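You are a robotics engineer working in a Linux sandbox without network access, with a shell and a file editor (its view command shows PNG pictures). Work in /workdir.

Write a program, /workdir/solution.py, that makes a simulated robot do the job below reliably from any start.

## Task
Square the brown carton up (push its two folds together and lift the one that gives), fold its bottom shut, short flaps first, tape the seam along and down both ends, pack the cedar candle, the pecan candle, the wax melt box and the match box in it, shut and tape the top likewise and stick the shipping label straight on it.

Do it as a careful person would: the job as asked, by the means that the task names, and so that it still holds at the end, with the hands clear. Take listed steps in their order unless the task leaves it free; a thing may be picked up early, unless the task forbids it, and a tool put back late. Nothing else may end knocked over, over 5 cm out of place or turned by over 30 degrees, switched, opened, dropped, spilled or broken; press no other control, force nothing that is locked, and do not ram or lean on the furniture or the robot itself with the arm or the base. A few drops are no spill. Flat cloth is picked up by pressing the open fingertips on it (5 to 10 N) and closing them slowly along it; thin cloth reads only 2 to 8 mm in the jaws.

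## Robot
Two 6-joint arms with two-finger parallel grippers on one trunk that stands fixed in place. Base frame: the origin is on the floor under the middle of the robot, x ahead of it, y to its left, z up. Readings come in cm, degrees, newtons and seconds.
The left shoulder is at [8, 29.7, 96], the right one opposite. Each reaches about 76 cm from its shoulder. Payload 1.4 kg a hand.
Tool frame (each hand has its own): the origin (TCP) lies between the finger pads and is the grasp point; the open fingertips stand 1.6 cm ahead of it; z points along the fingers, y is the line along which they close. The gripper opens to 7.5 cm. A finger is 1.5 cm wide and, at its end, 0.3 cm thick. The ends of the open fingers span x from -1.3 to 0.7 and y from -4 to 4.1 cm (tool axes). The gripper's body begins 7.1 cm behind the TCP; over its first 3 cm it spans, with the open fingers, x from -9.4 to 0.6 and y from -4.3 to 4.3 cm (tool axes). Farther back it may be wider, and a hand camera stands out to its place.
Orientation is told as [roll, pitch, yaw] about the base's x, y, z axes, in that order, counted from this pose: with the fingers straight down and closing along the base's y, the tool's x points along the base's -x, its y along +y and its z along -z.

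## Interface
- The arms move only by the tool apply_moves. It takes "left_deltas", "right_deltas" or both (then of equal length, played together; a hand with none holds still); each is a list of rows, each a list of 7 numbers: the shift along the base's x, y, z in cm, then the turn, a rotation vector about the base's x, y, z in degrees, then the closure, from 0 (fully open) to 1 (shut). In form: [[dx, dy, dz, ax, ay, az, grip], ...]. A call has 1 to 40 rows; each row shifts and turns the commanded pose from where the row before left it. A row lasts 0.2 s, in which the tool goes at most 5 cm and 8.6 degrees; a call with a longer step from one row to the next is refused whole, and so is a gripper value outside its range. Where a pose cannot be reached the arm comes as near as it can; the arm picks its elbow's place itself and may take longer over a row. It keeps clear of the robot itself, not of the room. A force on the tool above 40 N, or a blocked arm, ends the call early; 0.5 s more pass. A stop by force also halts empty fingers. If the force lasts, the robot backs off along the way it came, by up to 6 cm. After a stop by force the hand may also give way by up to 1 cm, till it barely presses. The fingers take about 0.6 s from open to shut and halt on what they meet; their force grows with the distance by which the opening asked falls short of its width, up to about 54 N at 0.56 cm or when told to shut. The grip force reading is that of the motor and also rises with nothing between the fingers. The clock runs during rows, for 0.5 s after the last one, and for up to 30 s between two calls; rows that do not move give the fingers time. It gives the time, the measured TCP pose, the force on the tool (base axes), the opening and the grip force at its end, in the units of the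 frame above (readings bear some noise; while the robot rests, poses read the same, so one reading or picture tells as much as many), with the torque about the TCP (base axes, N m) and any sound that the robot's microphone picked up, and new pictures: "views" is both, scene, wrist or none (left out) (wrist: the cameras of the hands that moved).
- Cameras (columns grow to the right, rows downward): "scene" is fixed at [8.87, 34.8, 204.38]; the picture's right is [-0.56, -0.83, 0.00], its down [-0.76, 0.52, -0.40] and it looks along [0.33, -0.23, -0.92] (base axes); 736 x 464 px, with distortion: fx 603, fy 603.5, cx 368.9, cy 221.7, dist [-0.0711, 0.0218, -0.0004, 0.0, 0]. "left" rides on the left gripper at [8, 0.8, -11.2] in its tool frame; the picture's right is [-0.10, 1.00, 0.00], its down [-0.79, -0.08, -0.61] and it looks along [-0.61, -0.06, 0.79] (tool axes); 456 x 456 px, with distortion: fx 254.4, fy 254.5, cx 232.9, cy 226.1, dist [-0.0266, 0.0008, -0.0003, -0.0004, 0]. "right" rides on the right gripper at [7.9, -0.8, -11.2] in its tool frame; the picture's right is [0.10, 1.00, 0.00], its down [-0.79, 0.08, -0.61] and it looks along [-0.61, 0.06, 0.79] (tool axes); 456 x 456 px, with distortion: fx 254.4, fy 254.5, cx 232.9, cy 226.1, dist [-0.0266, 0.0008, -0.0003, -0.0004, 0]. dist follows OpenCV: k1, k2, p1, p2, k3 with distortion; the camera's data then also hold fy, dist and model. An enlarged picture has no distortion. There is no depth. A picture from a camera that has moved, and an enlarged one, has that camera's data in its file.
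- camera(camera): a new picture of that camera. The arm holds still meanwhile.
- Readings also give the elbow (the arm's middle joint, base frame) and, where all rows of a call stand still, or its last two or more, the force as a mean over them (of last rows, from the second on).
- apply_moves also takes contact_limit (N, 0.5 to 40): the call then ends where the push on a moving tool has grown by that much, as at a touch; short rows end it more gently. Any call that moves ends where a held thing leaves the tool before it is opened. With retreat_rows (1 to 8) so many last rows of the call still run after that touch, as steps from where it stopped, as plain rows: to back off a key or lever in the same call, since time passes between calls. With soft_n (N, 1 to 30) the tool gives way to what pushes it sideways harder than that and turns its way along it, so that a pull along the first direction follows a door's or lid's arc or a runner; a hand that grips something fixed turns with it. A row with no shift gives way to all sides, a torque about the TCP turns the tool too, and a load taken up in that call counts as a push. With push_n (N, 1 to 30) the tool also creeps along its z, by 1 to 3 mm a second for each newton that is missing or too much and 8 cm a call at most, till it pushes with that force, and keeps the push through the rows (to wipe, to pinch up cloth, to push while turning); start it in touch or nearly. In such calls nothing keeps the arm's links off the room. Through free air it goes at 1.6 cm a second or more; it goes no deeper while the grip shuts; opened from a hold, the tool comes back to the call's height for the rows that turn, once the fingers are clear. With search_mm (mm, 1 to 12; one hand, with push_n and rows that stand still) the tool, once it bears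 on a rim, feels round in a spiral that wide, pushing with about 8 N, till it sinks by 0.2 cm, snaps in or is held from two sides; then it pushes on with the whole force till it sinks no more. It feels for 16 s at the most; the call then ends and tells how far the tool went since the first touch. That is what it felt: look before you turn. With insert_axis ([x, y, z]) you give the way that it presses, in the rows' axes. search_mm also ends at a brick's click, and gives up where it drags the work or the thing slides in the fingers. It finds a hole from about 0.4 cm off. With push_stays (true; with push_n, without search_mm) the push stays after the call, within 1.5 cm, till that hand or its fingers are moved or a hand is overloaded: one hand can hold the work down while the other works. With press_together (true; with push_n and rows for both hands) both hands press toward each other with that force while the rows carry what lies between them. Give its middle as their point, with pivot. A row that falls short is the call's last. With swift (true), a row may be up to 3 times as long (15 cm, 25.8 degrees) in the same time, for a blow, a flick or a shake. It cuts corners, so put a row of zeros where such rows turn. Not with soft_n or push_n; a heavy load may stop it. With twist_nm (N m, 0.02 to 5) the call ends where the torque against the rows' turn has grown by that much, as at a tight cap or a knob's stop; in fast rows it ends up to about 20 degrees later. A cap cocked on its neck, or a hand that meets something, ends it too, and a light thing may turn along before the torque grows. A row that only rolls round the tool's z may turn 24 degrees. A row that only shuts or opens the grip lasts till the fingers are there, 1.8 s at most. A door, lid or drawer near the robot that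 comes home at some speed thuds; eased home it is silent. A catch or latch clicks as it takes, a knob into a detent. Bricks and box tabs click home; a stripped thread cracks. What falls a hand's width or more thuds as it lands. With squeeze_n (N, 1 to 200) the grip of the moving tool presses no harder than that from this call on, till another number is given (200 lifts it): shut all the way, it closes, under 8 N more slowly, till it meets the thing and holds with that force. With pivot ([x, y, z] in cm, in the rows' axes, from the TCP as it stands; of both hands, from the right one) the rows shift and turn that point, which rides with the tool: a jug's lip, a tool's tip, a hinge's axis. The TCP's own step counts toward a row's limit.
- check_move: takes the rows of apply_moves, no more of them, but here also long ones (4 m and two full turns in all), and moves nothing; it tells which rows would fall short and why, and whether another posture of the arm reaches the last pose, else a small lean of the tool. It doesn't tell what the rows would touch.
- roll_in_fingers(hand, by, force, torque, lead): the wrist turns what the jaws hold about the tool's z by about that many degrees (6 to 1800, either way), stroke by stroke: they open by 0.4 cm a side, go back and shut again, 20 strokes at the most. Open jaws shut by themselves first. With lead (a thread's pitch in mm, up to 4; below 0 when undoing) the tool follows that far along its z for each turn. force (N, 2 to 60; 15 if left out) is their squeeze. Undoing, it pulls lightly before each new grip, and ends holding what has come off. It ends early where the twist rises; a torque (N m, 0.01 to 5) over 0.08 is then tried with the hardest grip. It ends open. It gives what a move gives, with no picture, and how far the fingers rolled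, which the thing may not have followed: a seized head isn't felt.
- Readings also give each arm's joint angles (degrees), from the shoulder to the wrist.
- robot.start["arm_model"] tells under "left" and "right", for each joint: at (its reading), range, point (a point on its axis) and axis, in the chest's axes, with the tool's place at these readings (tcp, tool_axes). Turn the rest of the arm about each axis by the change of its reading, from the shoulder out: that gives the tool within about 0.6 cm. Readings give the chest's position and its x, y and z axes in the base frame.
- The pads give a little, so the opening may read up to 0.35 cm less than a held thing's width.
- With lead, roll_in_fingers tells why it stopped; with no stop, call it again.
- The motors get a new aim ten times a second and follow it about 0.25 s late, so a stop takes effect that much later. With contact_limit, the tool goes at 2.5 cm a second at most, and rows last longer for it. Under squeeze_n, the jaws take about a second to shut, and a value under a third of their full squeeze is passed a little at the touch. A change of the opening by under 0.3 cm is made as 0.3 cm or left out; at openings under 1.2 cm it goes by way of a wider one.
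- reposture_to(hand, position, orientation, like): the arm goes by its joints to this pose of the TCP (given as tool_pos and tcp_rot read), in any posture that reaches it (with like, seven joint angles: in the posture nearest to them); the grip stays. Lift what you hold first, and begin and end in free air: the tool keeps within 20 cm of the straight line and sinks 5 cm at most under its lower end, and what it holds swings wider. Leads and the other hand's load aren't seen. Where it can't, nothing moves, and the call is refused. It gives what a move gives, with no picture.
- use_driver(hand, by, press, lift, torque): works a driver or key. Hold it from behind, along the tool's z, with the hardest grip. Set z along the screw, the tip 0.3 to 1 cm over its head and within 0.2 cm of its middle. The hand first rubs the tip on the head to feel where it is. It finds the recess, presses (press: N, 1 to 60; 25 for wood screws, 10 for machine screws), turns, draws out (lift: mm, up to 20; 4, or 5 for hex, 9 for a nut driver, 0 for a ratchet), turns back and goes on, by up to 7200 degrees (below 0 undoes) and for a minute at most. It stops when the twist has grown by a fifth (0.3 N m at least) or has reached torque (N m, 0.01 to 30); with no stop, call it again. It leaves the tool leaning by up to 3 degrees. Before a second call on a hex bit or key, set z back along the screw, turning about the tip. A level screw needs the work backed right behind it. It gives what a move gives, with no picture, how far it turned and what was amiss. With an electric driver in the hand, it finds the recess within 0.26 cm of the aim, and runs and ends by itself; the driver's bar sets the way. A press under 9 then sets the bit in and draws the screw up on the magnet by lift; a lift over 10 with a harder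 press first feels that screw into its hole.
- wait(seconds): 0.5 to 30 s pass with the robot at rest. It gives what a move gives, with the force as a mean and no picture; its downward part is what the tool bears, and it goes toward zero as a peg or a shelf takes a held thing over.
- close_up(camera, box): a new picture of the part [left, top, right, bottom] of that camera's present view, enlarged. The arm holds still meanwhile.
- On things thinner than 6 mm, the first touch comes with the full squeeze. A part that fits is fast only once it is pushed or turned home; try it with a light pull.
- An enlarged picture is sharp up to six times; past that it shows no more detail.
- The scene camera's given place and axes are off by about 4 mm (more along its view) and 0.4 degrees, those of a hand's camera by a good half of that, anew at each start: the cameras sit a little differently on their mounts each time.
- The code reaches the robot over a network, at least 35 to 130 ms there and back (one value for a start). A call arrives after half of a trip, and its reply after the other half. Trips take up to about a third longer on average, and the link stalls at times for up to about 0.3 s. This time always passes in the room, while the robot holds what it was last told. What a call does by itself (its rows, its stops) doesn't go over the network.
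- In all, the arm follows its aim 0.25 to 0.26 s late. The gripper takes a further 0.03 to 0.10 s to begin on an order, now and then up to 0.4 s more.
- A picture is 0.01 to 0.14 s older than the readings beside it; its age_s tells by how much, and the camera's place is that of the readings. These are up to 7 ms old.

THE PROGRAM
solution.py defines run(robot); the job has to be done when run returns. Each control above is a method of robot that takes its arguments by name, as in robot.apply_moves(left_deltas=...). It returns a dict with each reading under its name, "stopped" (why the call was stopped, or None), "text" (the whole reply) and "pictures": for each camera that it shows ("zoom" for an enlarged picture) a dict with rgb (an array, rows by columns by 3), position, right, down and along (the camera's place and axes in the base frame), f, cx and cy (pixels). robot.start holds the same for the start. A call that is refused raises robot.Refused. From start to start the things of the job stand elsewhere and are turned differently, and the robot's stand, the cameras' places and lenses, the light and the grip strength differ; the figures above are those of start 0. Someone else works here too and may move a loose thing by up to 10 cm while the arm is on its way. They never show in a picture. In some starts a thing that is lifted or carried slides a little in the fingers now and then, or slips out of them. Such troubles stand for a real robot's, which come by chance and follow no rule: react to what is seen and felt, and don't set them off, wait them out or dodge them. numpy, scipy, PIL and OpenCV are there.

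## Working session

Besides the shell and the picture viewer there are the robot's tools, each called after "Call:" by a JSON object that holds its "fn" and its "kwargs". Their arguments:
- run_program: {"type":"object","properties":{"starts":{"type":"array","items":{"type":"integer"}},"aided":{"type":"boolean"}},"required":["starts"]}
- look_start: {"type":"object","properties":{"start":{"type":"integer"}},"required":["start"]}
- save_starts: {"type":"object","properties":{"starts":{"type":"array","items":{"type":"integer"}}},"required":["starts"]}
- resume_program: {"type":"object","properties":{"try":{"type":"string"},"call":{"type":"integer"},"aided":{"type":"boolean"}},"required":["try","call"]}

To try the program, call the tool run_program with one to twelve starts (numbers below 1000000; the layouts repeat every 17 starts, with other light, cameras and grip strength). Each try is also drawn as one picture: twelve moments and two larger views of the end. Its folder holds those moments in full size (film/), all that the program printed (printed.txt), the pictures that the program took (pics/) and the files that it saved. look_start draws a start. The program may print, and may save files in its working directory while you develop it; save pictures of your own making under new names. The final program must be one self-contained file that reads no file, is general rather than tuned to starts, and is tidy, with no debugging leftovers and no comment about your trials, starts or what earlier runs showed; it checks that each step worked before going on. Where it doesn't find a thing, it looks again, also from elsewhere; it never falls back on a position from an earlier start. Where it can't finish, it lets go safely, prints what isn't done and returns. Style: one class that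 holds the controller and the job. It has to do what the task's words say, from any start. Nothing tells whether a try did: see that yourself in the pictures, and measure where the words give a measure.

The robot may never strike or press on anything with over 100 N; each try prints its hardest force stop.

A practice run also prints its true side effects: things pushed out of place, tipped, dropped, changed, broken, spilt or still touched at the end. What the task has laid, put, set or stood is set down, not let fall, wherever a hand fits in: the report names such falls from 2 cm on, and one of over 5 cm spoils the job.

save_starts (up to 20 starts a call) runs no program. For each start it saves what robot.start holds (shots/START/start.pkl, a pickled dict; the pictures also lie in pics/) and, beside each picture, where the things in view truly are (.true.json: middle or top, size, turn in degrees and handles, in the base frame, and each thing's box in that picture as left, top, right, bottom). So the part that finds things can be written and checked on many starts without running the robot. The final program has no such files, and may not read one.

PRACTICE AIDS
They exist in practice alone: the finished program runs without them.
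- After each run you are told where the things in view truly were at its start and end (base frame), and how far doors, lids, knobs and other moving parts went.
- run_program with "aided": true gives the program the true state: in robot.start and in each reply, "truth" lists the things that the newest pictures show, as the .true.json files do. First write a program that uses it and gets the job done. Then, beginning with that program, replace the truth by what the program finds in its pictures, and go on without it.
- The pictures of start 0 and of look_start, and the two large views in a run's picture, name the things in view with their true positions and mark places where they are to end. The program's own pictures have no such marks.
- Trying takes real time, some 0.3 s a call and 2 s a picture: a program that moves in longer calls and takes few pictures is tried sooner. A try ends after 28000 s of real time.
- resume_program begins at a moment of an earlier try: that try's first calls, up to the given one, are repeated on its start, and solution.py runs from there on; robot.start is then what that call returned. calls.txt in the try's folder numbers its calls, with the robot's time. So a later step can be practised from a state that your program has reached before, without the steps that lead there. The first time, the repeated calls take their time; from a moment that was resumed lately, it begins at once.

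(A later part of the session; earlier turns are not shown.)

```bash
cd /workdir && cat src/p1_ctl.py src/dev.py
```

```text
class Packer:
    """The controller of the two arms, and the job."""

    def __init__(self, robot):
        self.robot = robot
        self.reply = robot.start
        self.errors = {hand: 0 * ARM_ERRORS for hand in SIDE}
        self.scene, self.scene_fix = robot.start['pictures']['scene'], np.eye(4)
        self.aim = {hand: self.read(hand) for hand in SIDE}
        self.sent, self.unsure = dict(self.aim), set()
        self.lenses = {hand: moved_picture(robot.start['pictures'][hand], inverse(self.read(hand))) for hand in SIDE}
        self.weight = {hand: NO_WEIGHT for hand in SIDE}
        self.closure = {hand: 0. for hand in SIDE}
        self.load = {hand: NO_LOAD for hand in SIDE}
        self.world = {'robot': (pose((5.5, 0, 75.3)), vec(13.5, 42.5, 15)),
                      'mast': (pose((-4, 0, 150)), vec(7, 7, 62)),
                      **{hand + ' shoulder': (pose(arm_base(hand) + X), vec(5, 5, 4.5)) for hand in SIDE},
                      'table': (pose((70, 0, TABLE - 20)), vec(50, 120, 20))}
        self.carton, self.folds, self.angle = None, {}, FLAT
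        self.items, self.packed, self.strips = {}, {}, set()
        self.packing = self.gun = self.gun_home = self.label = self.label_roll = None
        self.held = self.grip = self.lost_at = None
        self.random = np.random.default_rng(0)

    # ---- readings

    def call(self, name, **arguments):
        reply = getattr(self.robot, name)(**arguments)
        if 'left_tool_pos' in reply:
            self.reply = reply
        return reply

    def read(self, hand):
        turn = Rotation.from_euler('xyz', self.reply[hand + '_tcp_rot'], degrees=True).as_matrix()
        return pose(self.reply[hand + '_tool_pos'], turn @ DOWN)

    def measured(self, hand):
        return true_pose(hand, self.read(hand), self.errors[hand])

    def joints(self, hand, M, give=0.):
        errors = self.errors[hand]
        return solve_joints(hand, M)[0], solve_joints(hand, inverse(base_error(hand, errors)) @ M, errors[:6], give)[1]

    def lag(self, hand, point=FINGERTIP):
        """How far this point of the tool has come to rest short of its aim."""
        return apply(self.aim[hand], point) - apply(self.measured(hand), point)

    def tip(self, hand):
        return apply(self.measured(hand), FINGERTIP)

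    def gap(self, hand):
        return self.reply[hand + '_finger_gap']

    def force(self, hand):
        return np.array(self.reply[hand + '_wrist_force'], float)

    def place_carton(self, K, folds=None, angle=None):
        """Notes the carton's pose, and such of its flaps' angles and its walls' angle as have changed."""
        self.carton, self.folds, self.angle = K, {**self.folds, **(folds or {})}, angle or self.angle
        self.world.update(carton_plates(K, self.folds, self.angle))

    def place_item(self, name, M):
        self.items[name], self.world['item ' + name] = M, (M, ITEMS[name][2] / 2)

    # ---- moving

    def bearing(self, hand, M):
        """The command that brings the hand to M, given the arm's errors and the weight of what it holds."""
        weight, centre = self.weight[hand]
        return read_pose(hand, loaded(hand, M, weight * Z, apply(M, centre)) if weight else M, self.errors[hand])

    def follow(self, paths, gaps=None, step=2.5, turn=6., hold=1, **options):
        """Takes the hands through their waypoints in step with each other. False if the robot stopped short."""
        for hand, gap in (gaps or {}).items():
            self.closure[hand] = float(np.clip(1 - gap / 7.5, 0, 1))
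        paths = {hand: [self.aim[hand], *paths.get(hand, [self.aim[hand]])] for hand in {**paths, **(gaps or {})}}
        rows = in_step(paths, step, turn)
        self.aim.update({hand: poses[-1] for hand, poses in rows.items()})
        rows = {hand: [self.sent[hand]] + [self.bearing(hand, M) for M in poses[1:]] for hand, poses in rows.items()}
        rows = in_step(rows, min(1.5 * step, 4.9), min(1.5 * turn, 8.5))
        rows = {hand: poses + poses[-1:] * hold for hand, poses in rows.items()}
        for first in range(0, max(map(len, rows.values())) - 1, 40):
            part = {hand: poses[first:first + 41] for hand, poses in rows.items()}
            deltas = {hand + '_deltas': [np.r_[B[:3, 3] - A[:3, 3], rotvec(B[:3, :3] @ A[:3, :3].T),
                                               self.closure[hand]].tolist() for A, B in zip(poses, poses[1:])]
                      for hand, poses in part.items()}
            reply = self.call('apply_moves', **deltas, **options)
            short = {key.split()[0]: int(re.search(r'\d+', text).group()) for key, text in reply.items() if 'out of reach' in key}
            for hand, poses in part.items():
                self.sent[hand] = self.read(hand) if reply['stopped'] else poses[min(short.values(), default=-1) - (hand in short)]
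                if reply['stopped'] or short:
                    self.aim[hand] = self.measured(hand)
                    self.unsure.add(hand)
            self.check_hold()
            if reply['stopped'] or short:
                return False
        return True

    def settle(self, hand):
        """After a call that ended early the commanded pose is known only roughly: sets it anew, in free air."""
        if hand in self.unsure:
            M = self.sent[hand]
            turn = Rotation.from_matrix(M[:3, :3] @ DOWN).as_euler('xyz', degrees=True)
            with contextlib.suppress(self.robot.Refused):
                if not self.call('reposture_to', hand=hand, position=M[:3, 3].tolist(), orientation=turn.tolist())['stopped']:
                    self.unsure.remove(hand)
        return True

    def check_hold(self):
        name = self.held
        if name and self.gap('left') < (ITEMS[name][2][1] if name in ITEMS else HANDLE_WIDTH) - 1.2 and not self.dry:
            self.let_go()
            self.lost_at = np.r_[self.tip('left')[:2], TRAY]
            raise RuntimeError(f'the {name} slipped out of the fingers')

    def let_go(self):
        self.held, self.load['left'], self.weight['left'] = None, NO_LOAD, NO_WEIGHT

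    def move(self, hand, *poses, gap=None, **options):
        return self.follow({hand: poses or [self.aim[hand]]}, None if gap is None else {hand: gap}, **options)

    def reach(self, hand, M, step=1.):
        """Takes the hand to M, leading it by what it trails."""
        self.move(hand, shifted(M, self.lag(hand).clip(-.8, .8)), step=step)
        for _ in range(2):
            off = apply(M, FINGERTIP) - self.tip(hand)
            if np.linalg.norm(off) > .2:
                self.move(hand, shifted(self.aim[hand], off.clip(-.7, .7)), step=step)

    def balls(self, hand, q, gap=None):
        gap = self.gap(hand) if gap is None else gap
        return arm_balls(hand, q, np.vstack([hand_balls(hand, gap), self.load[hand]]))

    def clearances(self, hand, q, gap=None, skip=()):
        """For each of these joint angles: how near the arm comes to each known thing, and to the other arm."""
        balls = self.balls(hand, q, gap)
        near = [box_gap(balls, box) for name, box in self.world.items() if not name.startswith(tuple(skip))]
        if 'arm' not in skip:
            other = OTHER[hand]
            near.append(arm_gap(balls, self.balls(other, solve_joints(other, self.aim[other])[0])))
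        return np.stack(near, -1)

    def clear_of(self, points, skip=('table', 'carton')):
        """How near these points, or balls, come to the other things."""
        balls = np.c_[points, 0 * points[:, 0]][:, :4]
        return min(box_gap(balls, box) for name, box in self.world.items() if not name.startswith(skip))

    def room(self, hand, poses, gap=None, skip=('arm',)):
        """The least room along a path in cm, where four degrees from a joint's limit count as one."""
        q, margin = self.joints(hand, densified(poses))
        leap = np.abs(np.diff(q, axis=0)).max(initial=0)
        return min(margin.min() / 4, margin.min() - 3, (60 - leap) / 4, self.clearances(hand, q, gap, skip).min())

    def rooms(self, hand, paths, gap, skip=(), touched=None, give=0):
        """For many paths of equal length: the least room along each, and the arm's balls at each of their poses.

        Touched lists a box for each pose, which only the fingers may meet. Give: degrees that the wrist needs to press.
        """
        q, margin = self.joints(hand, np.asarray(paths), give)
        balls = self.balls(hand, q, gap)
        room = np.minimum(margin.min(1), 70 - np.abs(np.diff(q, axis=1)).max((1, 2), initial=0)) / 4
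        room = np.minimum(room, self.joints(hand, np.asarray(paths))[1].min(1) - 3)
        live = room > -2
        for name, box in self.world.items():
            if not name.startswith(tuple(skip)):
                room[live] = np.minimum(room[live], box_gap(balls[live], box).min(1, initial=9))
        for k, box in enumerate(touched or ()):
            room[live] = np.minimum(room[live], .8 + box_gap(balls[live, k, TIP_BALLS:], box))
        return room, balls

    def way_out(self, hand, M, gap, skip=()):
        """The pose in free air to which a short straight way leads from M, away from all that is near."""
        ways = np.array([*(unit(vec(*v)) for v in itertools.product((-1, 0, 1), (-1, 0, 1), (0, 1)) if any(v)), -M[:3, 2]])
        lengths = np.array([0, .7, 1.5, 2.5, 4, 6, 8.5])
        poses = np.array([[shifted(M, way * length) for length in lengths] for way in ways])
        q, margin = self.joints(hand, poses)
        near = np.minimum(self.clearances(hand, q, gap, skip), FREE_AIR)
        loss = (np.minimum(near[:, :1], 1.5) - near).clip(0).max(-1) + (min(3, margin[0, 0]) - margin).clip(0)
        score = near.min(-1) - 3 * np.maximum.accumulate(loss, axis=1) - .06 * lengths
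        return poses[np.unravel_index(score.argmax(), score.shape)]

    def plan(self, hand, first, last, gap, skip, detour):
        """Tool poses that lead from the first to the last clear of everything, by way of random waypoints if need be."""
        ends = solve_joints(hand, np.array([first, last]))[0]
        tight, weight = self.clearances(hand, ends, gap, skip), vec(3, 3, 2, 1.3, 1.3, .8)
        leg = lambda a, b: np.linspace(a, b, 2 + int(np.linalg.norm((b - a) * weight) / 6))[1:]

        def free(q):
            gone = np.linalg.norm((q[:, None] - ends) * weight, axis=-1)
            return (self.clearances(hand, q, gap, skip) >= np.minimum(wanted, (tight - .3 + .02 * gone[..., None]).min(1))).all(-1)

        for wanted, count in ((3, 60), (2.5, 150), (1.5, 300), (1, 500)):
            vias = ends[0] + (ends[1] - ends[0]) * self.random.uniform(-.2, 1.2, (count, 1)).clip(0, 1)
            vias += self.random.normal(size=(count, 6)) * self.random.uniform(10, 60, (count, 1)) / weight
            vias = vias.clip(JOINT_LOW + 8, JOINT_HIGH - 8)
            nodes, sound = np.vstack([ends, vias[free(vias)]]), set()
            cost = np.linalg.norm((nodes[:, None] - nodes) * weight, axis=-1) ** (1 if wanted == 3 else 2)
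            cost[0, 1] *= not detour
            for _ in range(count):
                before, route = dijkstra(cost, indices=0, return_predecessors=True)[1], [1]
                if before[1] < 0:
                    break
                while route[0]:
                    route.insert(0, before[route[0]])
                legs = {(a, b): leg(nodes[a], nodes[b]) for a, b in zip(route, route[1:])}
                for (a, b), q in legs.items():
                    if (a, b) in sound or (free(q[::5]).all() and free(q).all()):
                        sound.add((a, b))
                    else:
                        cost[a, b] = cost[b, a] = 0
                if sound >= set(legs):
                    return list(arm_frames(hand, np.vstack(list(legs.values())))[0])
        raise RuntimeError(f'no free way for the {hand} hand')

    def travel(self, hand, goal, gap=None, skip=()):
        """Takes the hand out into free air, through it, and in to the goal."""
        if self.joints(hand, goal)[1] < 0:
            raise RuntimeError(f'the {hand} hand cannot reach its next place')
        widest = max(self.gap(hand), gap or 0)
        for detour in range(3):
            first, last = self.way_out(hand, self.aim[hand], self.gap(hand), skip), self.way_out(hand, goal, widest, skip)
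            way, kept = self.plan(hand, first, last, widest, skip, detour), [first]
            for here, after in zip(way, way[1:]):
                if steps_between(kept[-1], after, 4, 8) > 1:
                    kept.append(here)
            if ((np.allclose(first, self.aim[hand]) or self.move(hand, first, step=1.5, hold=0)) and self.settle(hand)
                    and self.move(hand, *kept[1:], last, gap=gap, step=4, turn=8)
                    and (np.allclose(last, goal) or self.move(hand, goal, step=1.5))):
                return
        raise RuntimeError(f'the {hand} hand is held up on its way')

    def park(self, hand, target=None):
        """Takes the hand out of the other one's way, to where the arm hides little of the target from the scene camera."""
        target = vec(45, 0, TABLE + 5) if target is None else target
        places = [(swing, out, z) for swing in (20, 40, 60, 80, 100) for out, z in ((22, 101), (30, 104))]
        poses = np.array([pose(arm_base(hand) * (1, 1, 0) + rot(Z, SIDE[hand] * swing) @ (out, 0, z), leaning(SIDE[hand] * swing, 20))
                          for swing, out, z in places])
        points = grid(pose(target), np.linspace(-15, 15, 7), np.linspace(-20, 20, 9))
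        hides = [hidden(self.scene['position'], points, balls + (0, 0, 0, 1)).mean()
                 for balls in self.balls(hand, solve_joints(hand, poses)[0])]
        goal = poses[np.argmin(np.array(hides) + np.linspace(0, .06, len(poses)))]
        if np.linalg.norm(self.aim[hand][:3, 3] - goal[:3, 3]) > 2:
            self.travel(hand, goal)

# ================= development only =================
import pickle,time
np.set_printoptions(precision=2, suppress=True, linewidth=200)
KPTS={'brown carton':('centre',(0,-7.42,0)),'brown carton back wall':('centre',(0,7.42,0)),'brown carton left wall':('centre',(10.68,0,0)),'brown carton right wall':('centre',(-10.68,0,0))}
for _e,_s in (('top',1),('bottom',-1)):
    for _n,_p in (('front',(0,-7.42,5.1)),('back',(0,7.42,5.1)),('left',(10.68,0,4.7)),('right',(-10.68,0,4.7))): KPTS[f'brown carton {_n} {_e} flap']=('pivot',(_p[0],_p[1],_s*_p[2]))
OFF={0:(0,0),1:(-10,-5),2:(5,-5),3:(5,5),4:(0,5),5:(5,-5),6:(-5,0),7:(-5,0),8:(-10,-5),9:(-10,0),10:(0,-5),11:(-5,-5),12:(-5,5),13:(-5,5),14:(-10,-5),15:(0,-5),16:(0,10)}
def rpy(r,p,y): return Rotation.from_euler('xyz',[r,p,y],degrees=True).as_matrix()@DOWN
def fm(v,n=1): return '['+' '.join(f'{round(float(x),n)+0.:.{n}f}' if n else str(int(round(x))) for x in np.ravel(v))+']'
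def blank(p): return {**p,'rgb':np.zeros_like(p['rgb'])}
class Dev(Packer):
    pics=False; verbose=True
    def __init__(s,robot):
        s.T={}; s.now={}; s.n=0; s.dry=type(robot).__name__=='Dry'; s.log=[]; s.marks={}; s.robot=robot
        if 'STATE' in globals():
            import base64,zlib; s.__dict__.update(pickle.loads(zlib.decompress(base64.b85decode(STATE))))
        else: s.note(robot.start); super().__init__(robot)
        if s.dry: robot.ctl=s
        s.__dict__.setdefault('upto',0); s.__dict__.setdefault('unsure',set()); s.brief=[]; s.t0=time.time(); s.stop=99; s.troubles=0
    def skip_(s,k): return k<s.upto or k>=s.stop
    def done_(s,k):
        s.upto=k+1; s.mark(f's{k+1}'); s.brief.append(f"s{k+1}={s.n}/{s.reply['t']:.0f}")
        if k==1 and s.T and not s.dry: s.report_survey()
        s.dump()
    def trouble_(s,e):
        import traceback; s.troubles+=1; s.brief.append(f'[#{s.n} {type(e).__name__[:3]} {e}]')
        print(); print(''.join(traceback.format_tb(e.__traceback__)[-5:]) if type(e) is not RuntimeError else '>'.join(f.name for f in traceback.extract_tb(e.__traceback__)))
        s.mark(f'e{s.troubles}')
        if s.troubles>=s.patience: raise KeyboardInterrupt
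    patience=4
    def dump(s):
        if not s.dry: pickle.dump(s.log,open('replies.pkl','wb')); pickle.dump(s.marks,open('marks.pkl','wb'))
    def mark(s,name):
        st={k:v for k,v in s.__dict__.items() if k not in('robot','log','marks','dry','overviews','pics','verbose','patience','note_')}
        st['reply']={k:v for k,v in s.reply.items() if k not in('pictures','text')}
        st['scene']=blank(s.scene); st['lenses']={h:blank(p) for h,p in s.lenses.items()}
        s.marks[name]=pickle.dumps(st); print(f'\n@{name}={s.n} t{s.reply["t"]:.0f}',end=' ')
    def note(s,r):
        if r.get('truth'): s.now={t['name']:t for t in r['truth']}; s.T.update(s.now)
    def call(s,name,**a):
        try: r=super().call(name,**a)
        except s.robot.Refused as e: print('REFUSED',name,e); s.n+=1; raise
        s.n+=1; s.note(r); s.log.append({'n':s.n,'call':name,**{k:v for k,v in r.items() if k not in('pictures','text')}})
        short=[(k[:5],r[k]) for k in r if 'out of reach' in k]
        if r.get('stopped') or short: print(f'  #{s.n} STOP',(r.get('stopped') or '')[8:85],short or '')
        for k in r:
            if k=='heard' or 'leant' in k: print(f'  #{s.n} NOTE',k,str(r[k])[:60]); s.brief.append(f"#{s.n}:{k[:16] if k!='heard' else str(r[k])[:12]}")
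        if r.get('stopped') or short: s.brief.append(f"#{s.n}:"+str(r.get('stopped') or short[0][1]).split(': ')[1][4:34])
        return r
    def placed(s,camera,picture):
        p=super().placed(camera,picture)
        if s.log and not s.dry and picture['rgb'].any() and picture is not s.scene and picture['rgb'] is not s.lenses.get(camera,s.scene)['rgb']:
            s.log[-1]['pic']={**p,'rgb':cv2.imencode('.jpg',p['rgb'],[1,96,cv2.IMWRITE_JPEG_SAMPLING_FACTOR,cv2.IMWRITE_JPEG_SAMPLING_FACTOR_444])[1]}
            s.log[-1]['st']=dict(cam=camera,K=s.carton,folds=dict(s.folds),angle=s.angle,M={h:s.measured(h) for h in SIDE},grip=getattr(s,'grip',None))
        return p
    def ang(s,n): return s.now.get('brown carton '+n,{}).get('now')
    def lw(s): return s.ang('left wall') or s.ang('right wall') or (180-s.ang('back wall') if s.ang('back wall') else 90)
    def K(s):
        th=s.lw(); a=[];b=[]
        for t in s.now.values():
            if t['name'] in KPTS: k,p=KPTS[t['name']]; a.append((p[0]-p[1]*cos(th),p[1]*sin(th),p[2])); b.append(t[k])
        a=np.array(a,float);b=np.array(b,float)
        if len(a)<3 or np.linalg.svd(a-a.mean(0))[1][1]<3: return None
        R=Rotation.align_vectors(b-b.mean(0),a-a.mean(0))[0].as_matrix()
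        return pose(b.mean(0)-R@a.mean(0),R)
    def state(s):
        o=sorted(''.join(w[0] for w in n.split()[2:4])+f"{t['now']:.0f}" for n,t in s.now.items() if 'flap' in n and abs(t['now'])>2.5)
        K=s.K()
        if K is not None: o.append(f"w{s.lw():.0f} K{fm(K[:3,3])} x{heading(K[:3,0]):.0f}"+(f" tilt{fm(K[2,:3],2)}" if np.abs(K[2,:3]).max()<.9995 else ''))
        return ' '.join(o)
    def seen_(s,q,n):
        K=s.K(); e=''
        if K is not None: e=f'err{fm(s.carton[:3,3]-K[:3,3])}{wrap(heading(s.carton[:,0])-heading(K[:,0])):.0f},{s.angle-s.lw():.0f}'
        if s.verbose: print(f'#{s.n} saw q{q:.2f}/{n}',' '.join(f'{w[0]}{"tb"[e_<0]}{a:.0f}' for (w,e_),a in s.folds.items() if 3<a and a not in(90,92)),e,'|',s.changed())
    def say(s,tag,hs=tuple(SIDE),extra=''):
        o=f'#{s.n} {tag}'
        for h in hs: o+=f" |{h[0]} {fm(s.tip(h))} F{fm(s.force(h),0)}"+(f' g{s.gap(h):.1f}' if s.gap(h)>.05 else '')
        print(o,extra)
    def snap(s,tag,p=None,half=20,hs=tuple(SIDE)):
        p=s.carton[:3,3] if p is None else p
        pic=s.picture('scene',box_corners(pose(p),vec(half,half,half/2))*1.); s.say(tag,hs,s.changed()); return pic
    def note_(s,tag,*extra,hs=tuple(SIDE),p=None,half=15):
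        if s.pics and not s.dry: s.snap(f'{tag}'+''.join(' '+fm(e) for e in extra),p,half,hs)
    def log_(s,what,o,room):
        o=np.array(o,float)
        if s.verbose: print(f'<{what}:',(fm(o[:3,3])+f'{heading(o[:,0]):.0f}') if o.shape==(4,4) else fm(o,0),fm(room)[1:-1]+'>',end=' ')
    def changed(s):
        now=s.state(); was=getattr(s,'was',''); s.was=now
        import re; sp=lambda t: re.findall(r'[^ \[]+(?:\[[^\]]*\])?',t)
        return ' '.join(w for w in sp(now) if w not in sp(was))
    def tapes(s): return ' '.join(str({k:v for k,v in t.items() if k not in('box',)}) for n,t in s.now.items() if 'tape' in n and 'gun' not in n)
    def rep(s,tag,S):
        if s.dry or not s.pics: return
        s.picture('scene',box_corners(pose(S[:3,3]),vec(20,20,8))); L=inverse(S)@s.measured('left')@inverse(s.grip)
        K=s.K(); o=''
        if K is not None:
            e=np.sign(K[2,2]); d=s.shift if hasattr(s,'shift') else vec(.6,.55,0)
            H=gun_true(s,shifted(s.measured('left')@inverse(s.grip),-d)); T=inverse(seam_frame(K,e))@H
            o=f"true{fm(apply(T,ROLLER))} l{np.degrees(np.arctan2(T[0,0],-T[2,0])):.0f} s{np.degrees(np.arcsin(T[2,2])):.0f} y{np.degrees(np.arcsin(T[0,2])):.0f}"
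        print(f'#{s.n}',tag,fm(apply(L,ROLLER)),o,'F',fm(S[:3,:3].T@s.force('left'),0),s.changed())
    def irep(s,name,grip,M=None):
        if s.dry or not s.pics: return
        s.picture('left'); t=s.now.get(name); me=s.measured('left')@inverse(grip)
        print(f'#{s.n}',name[:3],'at',fm(apply(inverse(s.carton),me[:3,3])),'err',t and fm(me[:3,3]-t['centre']),t and t.get('tilt'),'lag',fm(s.lag('left')),'F',fm(s.force('left'),0),f"g{s.gap('left')}",s.changed())
    def inside(s,seen=()):
        K=s.K(); tr=lambda n: f"={fm(apply(inverse(K),s.now[n]['centre']))}t{s.now[n].get('tilt',0):.0f}" if K is not None and n in s.now else ''
        print(f'#{s.n}',*[f"{n[:3]}{'?'*(n not in seen)}{fm(M[:2,3])}{heading(M[:,0]):.0f}"+tr(n) for n,M in s.packed.items()])
    def gunH(s):
        g=s.T['red tape gun']; R=rot(Z,g['yaw']); return pose(vec(*g['centre'])+R@vec(-2.4,-1.7,0),R)
    def report_survey(s):
        T=s.T; o=[f"edge {s.edge} board {fm(s.world['board'][0][:2,3]-(9.2,0))} {s.world['board'][1][1]:.0f} bench {fm(s.bench[:2],0)}"]
        if 'red tape gun' in T: H=s.gunH(); o.append(f"gun{fm(s.gun[:2,3]-H[:2,3])}{heading(s.gun[:,0])-heading(H[:,0]):.0f}")
        for n,M in [*s.items.items(),('shipping label',s.label)]:
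            if n in T: o.append(n[:3]+fm(M[:2,3]-T[n]['centre'][:2])+('' if 'candle' in n else f"{wrap(heading(M[:,0])-T[n]['yaw'],90):.0f}"))
        print(*o,'cloth' in s.world and fm(s.world['cloth'][0][:2,3]-s.world['cloth'][1][:2],0))
def gun_true(c,H0):
    g=c.now.get('red tape gun')
    if c.dry or not g: return H0
    def H(p): return pose(H0[:3,3]+p[:3],Rotation.from_rotvec(p[3:],degrees=True).as_matrix()@H0[:3,:3])
    def res(p):
        M=H(p)
        return np.r_[(apply(M,(2.4,1.7,0))-g['centre'])/.04,(apply(M,(-6.95,0,0))-g['handles'][0])/.04,wrap(heading(M[:,0])-g['yaw'])*np.hypot(*M[:2,0])/.3,(np.degrees(np.arccos(M[2,2]))-g['tilt'])/.3,p[3:]/15]
    return H(least_squares(res,np.zeros(6)).x)
def run(robot):
    import contextlib
    c=(DryDev if type(robot).__name__=='Dry' else Dev)(robot)
    try:
        with (contextlib.redirect_stdout(open('log.txt','w',buffering=1)) if globals().get('QUIET') and not c.dry else contextlib.nullcontext()): experiment(c)
    except KeyboardInterrupt: pass
    finally:
        c.dump(); print(*c.brief,f'real {time.time()-c.t0:.0f}')
class DryDev(Dev):
    def look_at_carton(s,*a,**k): return .6
    def see_items(s,p,names=tuple(ITEMS),r=0): return list(names)
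    def get_bearings(s): pass
    def see_label_held(s): return label_grip(s.label_roll)
    def see_gun(s,p): return True
    def see_packed(s,n):
        s.packed[n]=pose((BERTHS[n][0],BERTHS[n][1+(n in s.packed)],FLOOR+ITEMS[n][2][2]/2)); return True
    def see_grip(s): pass
    def tape_lies(s,*a): super().tape_lies(*a); return True
    def gripped(s,*a): return True
    def holds(s,*a): return True
    def crease(s,f): super().crease(f); s.place_carton(s.carton,{f:92})
    def bend_over(s,f): super().bend_over(f); s.place_carton(s.carton,angle=90)
    def see_label(s,p): return True
    def survey(s):
        i=s.robot.layout; ox,oy=OFF[i]; T=pickle.load(open(f'/workdir/dev/T{i}.pkl','rb')); s.T.update(T)
        s.world['table']=(pose((80+ox,0,56)),vec(50,120,20)); s.edge=30+ox
        s.world['board']=(pose((64.5+ox+9.2,7+oy,89.1),rot(Y,35)),vec(.3,22,16))
        l=T['shipping label']; s.label=pose(l['centre'],rot(Z,l['yaw']+90)); s.world['feeder']=(s.label@pose((1.4,0,-3.75)),vec(7.2,6,3.75))
        for n in ITEMS: s.items[n]=pose(T[n]['centre'],rot(Z,T[n]['yaw'])); s.world['item '+n]=(s.items[n],ITEMS[n][2]/2)
        s.world['tray']=(pose((*np.mean([M[:2,3] for M in s.items.values()],0),76.6),s.items['wax melt box'][:3,:3]),vec(9.5,8.5,.6))
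        s.world['cloth']=(pose((45+ox,72+oy,79.5)),vec(9,13,3.5))
        s.place_gun(s.gunH() if 'red tape gun' in T else pose((46+ox,48.5+oy,78.9),rot(Z,-3)))
        s.place_carton(lying(pickle.load(open('/workdir/dev/FL.pkl','rb'))[i],FLAT)); s.bench=vec(s.edge+17.3,s.carton[1,3],TABLE)
        for h in SIDE: s.park(h)
```

```bash
cd /workdir && cat runs/078_start2/log.txt | cut -c1-230 | sed -n 1,110p | grep -v NOTE
```

```text
#4 saw q0.83/1  err[0.8 0.4 0.0]-0,0 | w2 K[50.7 -4.0 76.7] x78
<calibration: [-7 0 0 -2 0 -1 0 2 0 -3 -3 4 -1 25 -14 0 -1 -1 1 0 0 -2 -1 0 1 -2 -8 2 6 23 23 -6 0 -3 0 3 -1 1 11 2 0 -2 -5] 0.2 0.4 0.9 1.4 0.3 0.7 0.5 0.5 0.4 0.9 0.6 1.7 0.9> 
@s1=31 t57 <gun: [51.8 42.9 78.9]0 9.7> <gun: [51.4 43.2 78.9]0 10.2> 
@s2=40 t78 edge 35.0 board [71.5 2.7] 28 bench [53 -4] gun[0.0 0.6]-1 wax[0.0 0.4]-0 mat[-0.1 0.5]-0 ced[0.0 0.5] pec[-0.1 0.5] shi[0.2 0.2]-1 False
<reach the folds: [0] 0.0> <stances: [20 -22 30 15] 0.0 0.3> #46 saw q0.67/3  err[0.2 0.4 0.0]-0,0 | K[50.6 -3.9 76.6]
<open the carton: [43.0 -2.6 76.0]0 2.4> <45: [14] 33.3 10.2> #64 saw q0.60/1  err[0.1 0.3 0.0]-0,-0 | w79 K[43.3 -5.2 83.5] x93
#69 saw q0.54/1  err[0.2 0.3 0.0]-0,0 | w88 K[43.3 -5.8 83.6] x94

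@s3=69 t140 <work on the carton: [47.0 -1.0 88.4]41 2.5> <pinch: [32 60 60 40 60 -30] 2.0 2.0> #74 saw q0.58/1  err[0.2 0.3 0.0]-0,0 | K[43.3 -5.7 83.6]
#83 saw q0.57/1  err[0.2 0.2 0.0]0,-0 | w89 K[46.9 -1.5 88.4] x42
<fold left left: [-4 150 5 20 0] 0.6 0.6> #86 saw q0.52/1  err[0.1 0.3 0.1]-0,0 | 
<flap: [57 11] 6.0 4.2> #95 saw q0.60/1 lb57 err[0.2 0.3 0.1]-0,0 | lb55 w88 K[47.0 -1.4 88.4]
<crease left: [1 35 0 180] -0.2 -110.6> #99 saw q0.53/2 lb57 err[0.1 0.3 0.0]-0,0 | 
#106 saw q0.51/2  err[0.2 0.3 0.1]1,-1 | lb110 w87 K[47.4 -0.9 88.4]
<fold right right: [0 0 5 12 0] 0.7 1.1> #109 saw q0.55/1  err[0.2 0.2 0.1]-0,-0 | 
<flap: [57 4] 5.8 5.6> #118 saw q0.58/1 rb57 err[0.2 0.2 0.0]-0,-0 | lb89 rb56 K[46.1 -1.8 88.4]
<crease right: [4 0 12 180] -0.1 1.2> #123 saw q0.59/1 rb57 err[0.2 0.2 0.1]-0,-0 | K[46.2 -1.8 88.4]
#129 saw q0.60/1  err[0.2 0.3 0.1]0,-0 | rb94 K[45.2 -2.5 88.4] x41
<fold front left: [0 0 5 12 0] 1.1 0.3> #133 saw q0.62/1  err[0.2 0.2 0.1]0,-0 | 
<flap: [48 -16] 5.6 5.1> #142 saw q0.56/1 fb48 err[0.1 0.3 0.0]-0,-0 | fb50 lb90 rb91 K[44.9 -2.4 88.4]
<fold back right: [-6 300 5 5 0] -1.2 -0.1> #147 saw q0.56/1 fb48 err[0.1 0.3 0.0]-0,-0 | 
<flap: [50 26] 5.2 4.8> #156 saw q0.52/1 fb48 bb50 err[0.1 0.3 0.0]0,-0 | bb49 lb89 rb90 w89 K[45.2 -2.6 88.4] x42

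@s4=156 t368 <work on the carton: [47.0 -1.0 88.4]41 2.5> <lay the gun down: [42.0 51.2 78.9]-29 2.1> <gun: [51.5 43.0 78.9]0 8.3> <grip: [0 -4 0] 5.9> <gun: [41.0 51.0 78.9]-30 10.0> <hold: [4] 4.0> #180 saw q0.48/1 fb48 bb50 err
<hold: [4] 4.0> #185 saw q0.55/1  err[0.2 0.2 0.1]1,-1 | bb90 fb90 lb90 K[45.1 -2.6 88.4]
#206 saw q0.56/1  err[0.1 0.3 0.0]0,-0 | lb91 rb91
<tape: [] 1.0> <hold: [50] 2.2> #210 saw q0.55/1  err[0.1 0.2 0.1]-0,-0 | 
<hold: [50] 2.2> #214 saw q0.51/1  err[0.1 0.3 0.0]0,-0 | K[45.0 -2.5 88.4]
#243 saw q0.52/1  err[0.2 0.2 0.1]0,-0 | lb90 K[43.5 -2.3 88.4] x49
<tape: [] 0.8> <wall: [] 1.0> <grip: [0 -3 1] 9.1> 
@s5=253 t572 <work on the carton: [47.0 -1.0 81.3]46 2.2> <pack the carton: [47.0 0.0 81.3]50 1.7> <turn the carton over: [45.3 -1.0 83.6]50 5.6> <pinch: [40 45 60 40 -30 15] 2.0 2.0> #259 saw q0.50/1  err[0.2 0.2 0.0]0,-0 | 
#268 saw q0.37/1  err[-1.5 1.8 -4.8]-0,1 | rb90 K[43.8 0.1 88.4] x50
#269 saw q0.31/1  err[0.1 0.2 -7.1]-0,3 | 
#270 saw q0.40/1  err[-1.5 1.8 -4.8]-0,1 | 
#271 saw q0.55/1  err[0.2 0.2 0.0]0,-0 | 
#272 saw q0.31/1  err[4.0 -2.8 -4.8]-1,3 | 
#273 saw q0.31/1  err[0.1 0.3 -7.1]0,3 | 
#274 saw q0.40/1  err[-1.5 1.7 -4.8]-1,-1 | 
#275 saw q0.57/1  err[0.2 0.3 0.0]0,-0 | 
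#276 saw q0.33/1  err[4.0 -2.8 -4.8]-0,0 | 
<turn the carton over: [45.5 0.2 83.6]50 5.6> <pinch: [40 45 60 40 -30 15] 2.0 2.0> #281 saw q0.54/1  err[0.1 0.3 0.0]-0,0 | 
#290 saw q0.37/1  err[-1.6 1.7 -4.8]0,-0 | K[43.5 1.7 88.4]
#291 saw q0.32/1  err[0.2 0.3 -7.1]0,2 | 
#292 saw q0.41/1  err[-1.5 1.9 -4.8]-0,1 | 
#293 saw q0.57/1  err[0.2 0.3 0.0]0,-0 | 
#294 saw q0.32/1  err[4.1 -2.8 -4.8]-0,1 | 
#295 saw q0.32/1  err[0.2 0.3 -7.1]0,2 | 
#296 saw q0.41/1  err[-1.5 1.9 -4.8]-0,1 | 
#297 saw q0.55/1  err[0.2 0.3 0.0]0,-0 | 
#298 saw q0.32/1  err[4.1 -2.7 -4.8]-0,1 | 
<turn the carton over: [45.3 1.0 83.6]50 4.9> <pinch: [40 45 60 40 -30 15] 2.0 2.0> #303 saw q0.55/1  err[0.1 0.3 0.0]0,0 | 
#312 saw q0.38/1  err[-1.6 1.8 -4.8]0,1 | K[43.9 1.8 88.4] x53
#313 saw q0.32/1  err[0.2 0.4 -7.1]0,3 | 
#314 saw q0.40/1  err[-1.6 1.9 -4.8]-1,1 | 
#315 saw q0.56/1  err[0.2 0.3 0.0]0,-0 | 
#316 saw q0.32/1  err[2.1 -2.8 -4.9]-0,-7 | 
#317 saw q0.32/1  err[0.2 0.3 -7.1]0,3 | 
#318 saw q0.40/1  err[-1.6 1.8 -4.8]-0,1 | 
#319 saw q0.57/1  err[0.2 0.3 0.0]0,-1 | 
#320 saw q0.33/1  err[4.2 -2.6 -4.8]-0,1 | 
<turn the carton over: [45.6 1.0 83.6]51 4.8> <pinch: [40 45 60 40 -30 15] 2.0 2.0> #325 saw q0.56/1  err[0.1 0.3 0.0]-0,-0 | 
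#334 saw q0.36/1  err[-1.6 1.6 -4.8]0,-1 | K[44.9 1.1 88.4]
#335 saw q0.31/1  err[0.2 0.3 -7.1]-0,2 | 
#336 saw q0.39/1  err[-1.5 1.6 -4.8]-1,-1 | 
#337 saw q0.55/1  err[0.1 0.3 0.0]-0,-0 | 
#338 saw q0.32/1  err[4.2 -2.7 -4.8]-0,1 | 
#339 saw q0.30/1  err[0.2 0.3 -7.1]-0,2 | 
#340 saw q0.37/1  err[-1.6 1.7 -4.8]0,0 | 
#341 saw q0.55/1  err[0.2 0.2 0.0]0,-0 | 
#342 saw q0.31/1  err[4.2 -2.6 -4.8]-0,1 | 
<turn the carton over: [46.0 0.7 83.6]51 4.9> <pinch: [40 45 60 40 -30 15] 2.0 2.0> #347 saw q0.52/1  err[0.2 0.2 0.0]0,-0 | 
#356 saw q0.39/1  err[-1.6 1.8 -4.8]-0,1 | K[43.9 2.3 88.4] x52
#357 saw q0.32/1  err[0.1 0.3 -7.1]-0,3 | 
#358 saw q0.43/1  err[-1.6 1.9 -4.8]-0,0 | 
#359 saw q0.57/1  err[0.1 0.3 0.0]-0,-0 | 
#360 saw q0.33/1  err[4.1 -2.7 -4.8]-1,0 | 
#361 saw q0.32/1  err[0.2 0.3 -7.1]-0,3 | 
#362 saw q0.43/1  err[-1.5 1.8 -4.8]-1,1 | 
#363 saw q0.57/1  err[0.2 0.3 0.0]-0,-0 | 
#364 saw q0.33/1  err[4.1 -2.7 -4.8]-0,0 | 
<turn the carton over: [45.5 1.3 83.6]51 4.5> <pinch: [40 45 60 40 -30 15] 2.0 2.0> #368 saw q0.55/1  err[0.1 0.3 0.0]-0,-0 | 
#377 saw q0.36/1  err[-1.6 1.8 -4.8]-0,1 | K[44.2 1.8 88.4] x53
#378 saw q0.31/1  err[0.2 0.4 -7.1]-0,2 | 
#379 saw q0.40/1  err[-1.6 1.8 -4.8]-0,1 | 
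#380 saw q0.57/1  err[0.2 0.3 0.0]-0,-0 | 
#381 saw q0.37/1  err[2.1 -2.7 -4.9]-1,-7 | 
#382 saw q0.32/1  err[0.2 0.4 -7.1]-0,2 | 
#383 saw q0.39/1  err[-1.6 1.8 -4.8]-1,1 | 
#384 saw q0.56/1  err[0.2 0.3 0.0]-0,-0 | 
#385 saw q0.32/1  err[4.2 -2.5 -4.8]-0,1 | 
<turn the carton over: [45.7 1.0 83.6]51 4.7> <pinch: [40 45 60 40 -30 15] 2.0 2.0> #390 saw q0.54/1  err[0.2 0.3 0.0]-0,0 | 
#399 saw q0.39/1  err[-1.6 1.9 -4.8]-0,1 | K[43.8 2.5 88.4] x51
```

```bash
cd /workdir && cat src/p8_job.py | sed -n '/def recover/,$p'; cat dev/tr.py dev/show.py; ls runs/078_start1 runs/078_start1/film
```

```text
    def recover(self):
        """Stops pressing, puts down what the left hand holds, takes the hands away and looks at the carton."""
        self.aim = {hand: self.measured(hand) for hand in SIDE}
        self.follow({hand: [self.aim[hand]] for hand in SIDE}, step=1)
        if self.held:
            self.park('right', self.carton[:3, 3])
        if self.held in ITEMS:
            self.put_on_tray(self.held, self.items[self.held])
        elif self.held:
            self.lay_gun(self.gun)
        self.clear_hands()
        if self.carton is not None:
            self.carton_moved()

    def attempt(self, what, step, *arguments):
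        """Whether the step went through."""
        try:
            step(*arguments)
        except Exception as trouble:
            self.trouble_(trouble)
            print(f'Could not {what}: {trouble}.')
            return False
        return True

    def do_job(self):
        steps = [('find the carton', self.get_bearings), ('find the other things', self.survey),
                 ('square the carton up', self.square_up),
                 ('fold the bottom shut', self.fold_shut, -1), ('tape the bottom', self.tape_shut, -1),
                 *((f'pack the {name}', self.pack, name) for name in ITEMS),
                 ('fold the top shut', self.fold_shut, 1), ('tape the top', self.tape_shut, 1),
                 ('put the tape gun back', self.put_gun_back),
                 ('lay the label on', self.lay_label), ('press the label on', self.press_label)]
        for done, step in enumerate(steps):
            if self.skip_(done): continue
            for _ in range(ATTEMPTS):
                if self.attempt(*step):
                    break
                self.attempt('clear the hands', self.recover)
            else:
                self.attempt('put the tape gun back', self.put_gun_back)
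                print('Not done:', ', '.join(what for what, *_ in steps[done:]))
                return
            self.done_(done)
        print('The carton is packed, taped and labelled.')
exec(open('/workdir/dev/lib.py').read())
# tr.py RUN a b [hands] : tips (own frame) and forces per call
run,a,b=sys.argv[1],int(sys.argv[2]),int(sys.argv[3]); hs=[h for h in SIDE if h[0] in (sys.argv[4] if len(sys.argv)>4 else 'lr')]
ms=[pickle.loads(v) for v in pickle.load(open(rundir(run)+'/marks.pkl','rb')).values()]; E=ms[-1]['errors']
for r in pickle.load(open(rundir(run)+'/replies.pkl','rb')):
    if a<=r['n']<=b:
        if r['call']!='apply_moves': print(r['n'],r.get('st',{}).get('cam'),end='; '); continue
        o=f"{r['n']}"
        for h in hs:
            M=true_pose(h,pose(r[h+'_tool_pos'],rpy(*r[h+'_tcp_rot'])),E[h]); o+=f" {h[0]}{fm(apply(M,FINGERTIP))} F{fm(r[h+'_wrist_force'],0)}"+(f" g{r[h+'_finger_gap']}" if r[h+'_finger_gap']>.05 else '')
        print(o,(r['stopped'] or '')[:30])
exec(open('/workdir/dev/lib.py').read())
a=sys.argv[1:]; o={'h':400,'c':3}
for k in o:
    for x in a[1:]:
        if x[0]==k: o[k]=int(x[1:]); a.remove(x)
show(a[0],list(map(int,a[1:])),o['h'],o['c'])
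runs/078_start1:
calls.txt
film
film.png
log.txt
marks.pkl
pics
printed.txt
replies.pkl
solution.py

runs/078_start1/film:
00_0s.png
01_56s.png
02_98s.png
03_161s.png
04_263s.png
05_407s.png
06_630s.png
07_780s.png
08_963s.png
09_1195s.png
10_1473s.png
11_1755s.png
```

```bash
cd /workdir && python dev/tr.py 078.2 258 268; python dev/tr.py 078.1 225 300 | tail -50; grep -v NOTE runs/078_start1/log.txt | sed -n '/@s5/,/@s6/p' | cut -c1-250
```

```text
258 l[55.3 7.0 88.6] F[-4 0 0] r[36.4 -14.7 88.6] F[-2 -1 1] 
259 scene; 260 l[53.9 5.5 87.4] F[6 0 0] r[37.5 -13.1 88.8] F[-2 0 0] 
261 l[52.7 4.1 88.8] F[4 6 0] r[39.1 -12.5 88.6] F[-6 -6 0] 
262 l[53.1 4.6 92.2] F[7 4 -1] r[39.8 -12.2 92.5] F[-3 -6 -1] 
263 l[53.0 5.5 92.8] F[7 5 -1] r[39.8 -11.3 93.3] F[-2 -6 0] 
264 l[53.1 6.5 91.4] F[5 5 2] r[39.9 -10.2 91.6] F[-4 -7 3] 
265 l[52.6 7.2 87.9] F[2 5 1] r[39.2 -9.4 87.4] F[-4 -5 1] 
266 l[52.7 7.2 87.7] F[5 6 0] r[39.3 -9.4 87.4] F[-5 -7 3] 
267 l[54.8 9.9 87.1] F[-2 -1 0] r[36.1 -11.6 87.0] F[2 1 0] 
268 scene; 240 l[59.7 9.9 108.3] F[-4 0 -1] g2.18 r[41.4 -7.7 93.3] F[0 -1 19] 
241 l[61.7 11.6 107.3] F[-7 -1 -5] g2.18 r[41.4 -7.7 93.3] F[0 -1 19] 
242 l[60.8 11.3 107.4] F[2 -1 -2] g2.18 r[41.4 -7.7 93.3] F[0 0 19] 
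243 l[61.0 11.4 106.9] F[-1 -1 -3] g2.18 r[41.4 -7.7 93.3] F[0 0 19] 
244 l[61.3 11.6 106.9] F[0 0 -3] g2.18 r[41.4 -7.7 93.3] F[0 -1 19] 
245 l[61.1 11.5 104.4] F[5 3 -3] g2.18 r[41.4 -7.7 93.3] F[0 -1 18] 
246 l[61.0 11.5 101.7] F[4 4 -2] g2.18 r[41.4 -7.7 93.3] F[1 -2 19] 
247 l[59.0 9.8 102.4] F[7 1 -3] g2.18 r[41.4 -7.7 93.3] F[0 0 18] 
248 l[57.2 8.3 104.1] F[4 0 -4] g2.18 r[41.4 -7.7 93.3] F[0 0 18] 
249 l[55.4 7.1 105.1] F[4 0 -2] g2.18 r[41.4 -7.7 93.3] F[0 0 18] 
250 l[56.3 7.5 111.1] F[-1 0 -6] g2.18 r[41.4 -7.7 93.3] F[0 -1 19] 
251 l[56.3 7.5 111.1] F[-2 -1 -6] g2.18 r[41.2 -7.4 95.4] F[0 0 -2] 
252 l[56.3 7.5 111.1] F[-2 -1 -4] g2.18 r[40.6 -7.9 96.8] F[3 1 0] 
253 l[56.3 7.5 111.1] F[-3 0 -6] g2.18 r[27.7 -37.5 99.3] F[1 0 1] 
254 scene; 255 scene; 256 scene; 257 l[56.3 7.5 111.1] F[-2 0 -6] g2.18 r[27.3 -10.6 100.8] F[1 0 0] 
258 right; 259 l[21.4 48.3 84.0] F[1 2 -4] g2.18 r[27.3 -10.6 100.8] F[1 0 0] 
260 left; 261 l[21.1 48.7 79.7] F[0 1 -2] g2.18 r[27.3 -10.6 100.8] F[1 -1 0] 
262 l[20.9 48.4 77.7] F[0 0 -4] g2.18 r[27.3 -10.6 100.8] F[1 0 -1] 
263 l[20.4 48.7 77.2] F[0 0 0] g2.18 r[27.3 -10.6 100.8] F[1 0 0] 
264 l[20.4 48.7 77.2] F[0 0 1] g4.47 r[27.3 -10.6 100.8] F[1 0 -1] 
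265 l[19.1 49.1 85.6] F[0 -1 0] g4.47 r[27.3 -10.6 100.8] F[0 -1 0] 
266 l[53.9 9.1 88.7] F[-4 -1 0] r[27.3 -10.6 100.8] F[1 0 0] 
267 l[53.8 5.0 87.2] F[2 0 -1] r[27.3 -10.6 100.8] F[0 0 1] 
268 l[53.8 5.0 87.2] F[2 0 -1] r[30.8 -12.4 88.3] F[-1 0 1] 
269 l[53.8 5.0 87.2] F[2 1 -1] r[31.0 -12.1 88.1] F[-1 0 1] 
270 scene; 271 scene; 272 l[52.5 3.8 87.6] F[4 1 -2] r[32.4 -10.7 88.2] F[-3 -1 0] 
273 l[50.9 2.8 88.6] F[8 5 -1] r[34.1 -10.4 88.9] F[-8 -5 2] 
274 l[49.8 3.1 92.9] F[9 4 0] r[33.0 -10.1 92.5] F[-5 -4 -2] 
275 l[48.4 3.9 93.3] F[12 4 0] r[31.7 -9.3 93.4] F[-3 -5 0] 
276 l[46.6 5.0 91.1] F[9 4 1] r[29.9 -8.3 91.2] F[-5 -5 1] 
277 l[45.4 5.8 87.5] F[7 4 -1] r[28.7 -7.5 87.3] F[-6 -5 1] 
278 l[45.4 5.8 87.3] F[6 5 0] r[28.7 -7.4 86.9] F[-5 -6 1] 
279 l[48.2 8.2 86.7] F[-4 -2 0] r[25.8 -9.2 86.4] F[1 0 0] 
280 scene; 281 l[47.3 8.3 86.6] F[4 0 -2] r[25.8 -9.2 86.4] F[1 0 0] 
282 l[49.0 6.7 84.0] F[-3 1 0] r[25.8 -9.2 86.4] F[1 1 0] 
283 l[49.0 6.7 84.0] F[-4 1 1] r[26.1 -10.3 86.7] F[0 1 -1] 
284 l[49.0 6.7 84.0] F[-3 1 0] r[28.4 -12.1 83.4] F[-1 -1 3] 
285 scene; 286 l[47.4 5.3 82.9] F[4 0 -2] r[29.3 -10.9 83.4] F[-1 0 1] 
287 l[46.0 4.4 83.8] F[5 5 0] r[30.7 -10.4 83.8] F[-7 -5 0] 
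288 l[47.1 4.4 87.5] F[4 6 -1] r[31.4 -10.0 86.9] F[-5 -6 -3] 
289 l[47.9 4.9 89.0] F[1 3 -1] r[32.0 -9.2 87.7] F[-5 -5 -2] 
290 l[48.7 5.9 88.0] F[1 3 -1] r[32.6 -8.0 87.2] F[-5 -5 1] 
291 l[49.9 7.1 85.5] F[3 4 -1] r[33.4 -6.2 85.6] F[-6 -5 1] 
292 l[49.8 7.1 85.0] F[4 4 0] r[33.5 -6.3 85.0] F[-6 -4 2] 
293 l[52.2 8.9 84.8] F[-4 -1 -1] r[30.1 -8.8 84.2] F[1 1 -2] 
294 scene; 295 l[52.2 8.9 84.8] F[-4 0 0] r[29.5 -9.0 85.1] F[-1 1 -2] 
296 l[52.2 8.9 84.8] F[-4 0 0] r[27.2 -37.1 98.9] F[-1 2 -2] 
297 l[48.4 21.8 85.8] F[3 0 0] g6.7 r[27.1 -37.1 98.9] F[0 0 -2] 
298 left; 299 l[49.0 20.6 81.2] F[0 1 1] g6.7 r[27.1 -37.1 98.9] F[-1 0 -2] 
300 l[48.5 20.0 77.5] F[0 0 0] g6.7 r[27.1 -37.1 98.9] F[0 0 -2] 
@s5=265 t587 <work on the carton: [43.0 -1.0 81.3]36 0.6> <pack the carton: [41.0 0.0 81.3]40 1.7> <turn the carton over: [36.8 -0.6 83.6]39 4.1> <pinch: [40 60 60 32 -30 -30] 2.0 2.0> #270 saw q0.42/1  err[0.4 -0.3 0.0]-0,1 | 
#271 saw q0.45/1  err[0.4 -0.3 0.0]-0,0 | 
#280 saw q0.51/1  err[0.5 -0.3 0.0]-0,-0 | fb90 lb90 rb90 K[35.9 -0.4 83.6] x43
<pinch: [40 45 45 40 -30 0] 2.0 1.9> #285 saw q0.50/1  err[0.5 -0.4 0.0]-0,-0 | 
#294 saw q0.48/1  err[0.4 -0.3 0.1]-0,-0 | K[40.4 0.6 81.2] x41
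<in: [] 0.5 1.2 1.8 1.8> #304 saw q0.48/1  err[0.4 -0.3 0.1]-0,-0 | fb90
<in: [] 0.4 1.3 1.7 1.8> <in: [] 0.1 1.1 1.4 1.5> #315 saw q0.47/1  err[0.5 -0.3 0.1]-0,-0 | 
#316 wax[-2.2 -0.2]0=[-2.1 0.1 -3.2]t4
<in: [] 0.6 0.9 2.1 2.5> #318 saw q0.47/1  err[0.5 -0.3 0.1]-0,-0 | 
<in: [] 0.5 0.8 2.0 2.6> <in: [] -0.7 1.1 2.2 2.7> #330 saw q0.55/1  err[0.4 -0.3 0.1]-0,-0 | K[40.1 1.1 81.2] x39
#331 wax[-2.0 4.2]3=[-2.0 4.6 -3.2]t4

@s6=331 t718 <in: [] 0.3 1.6 2.1 2.0> #340 saw q0.36/2  err[0.8 -0.3 0.1]-0,0 | lb90
```

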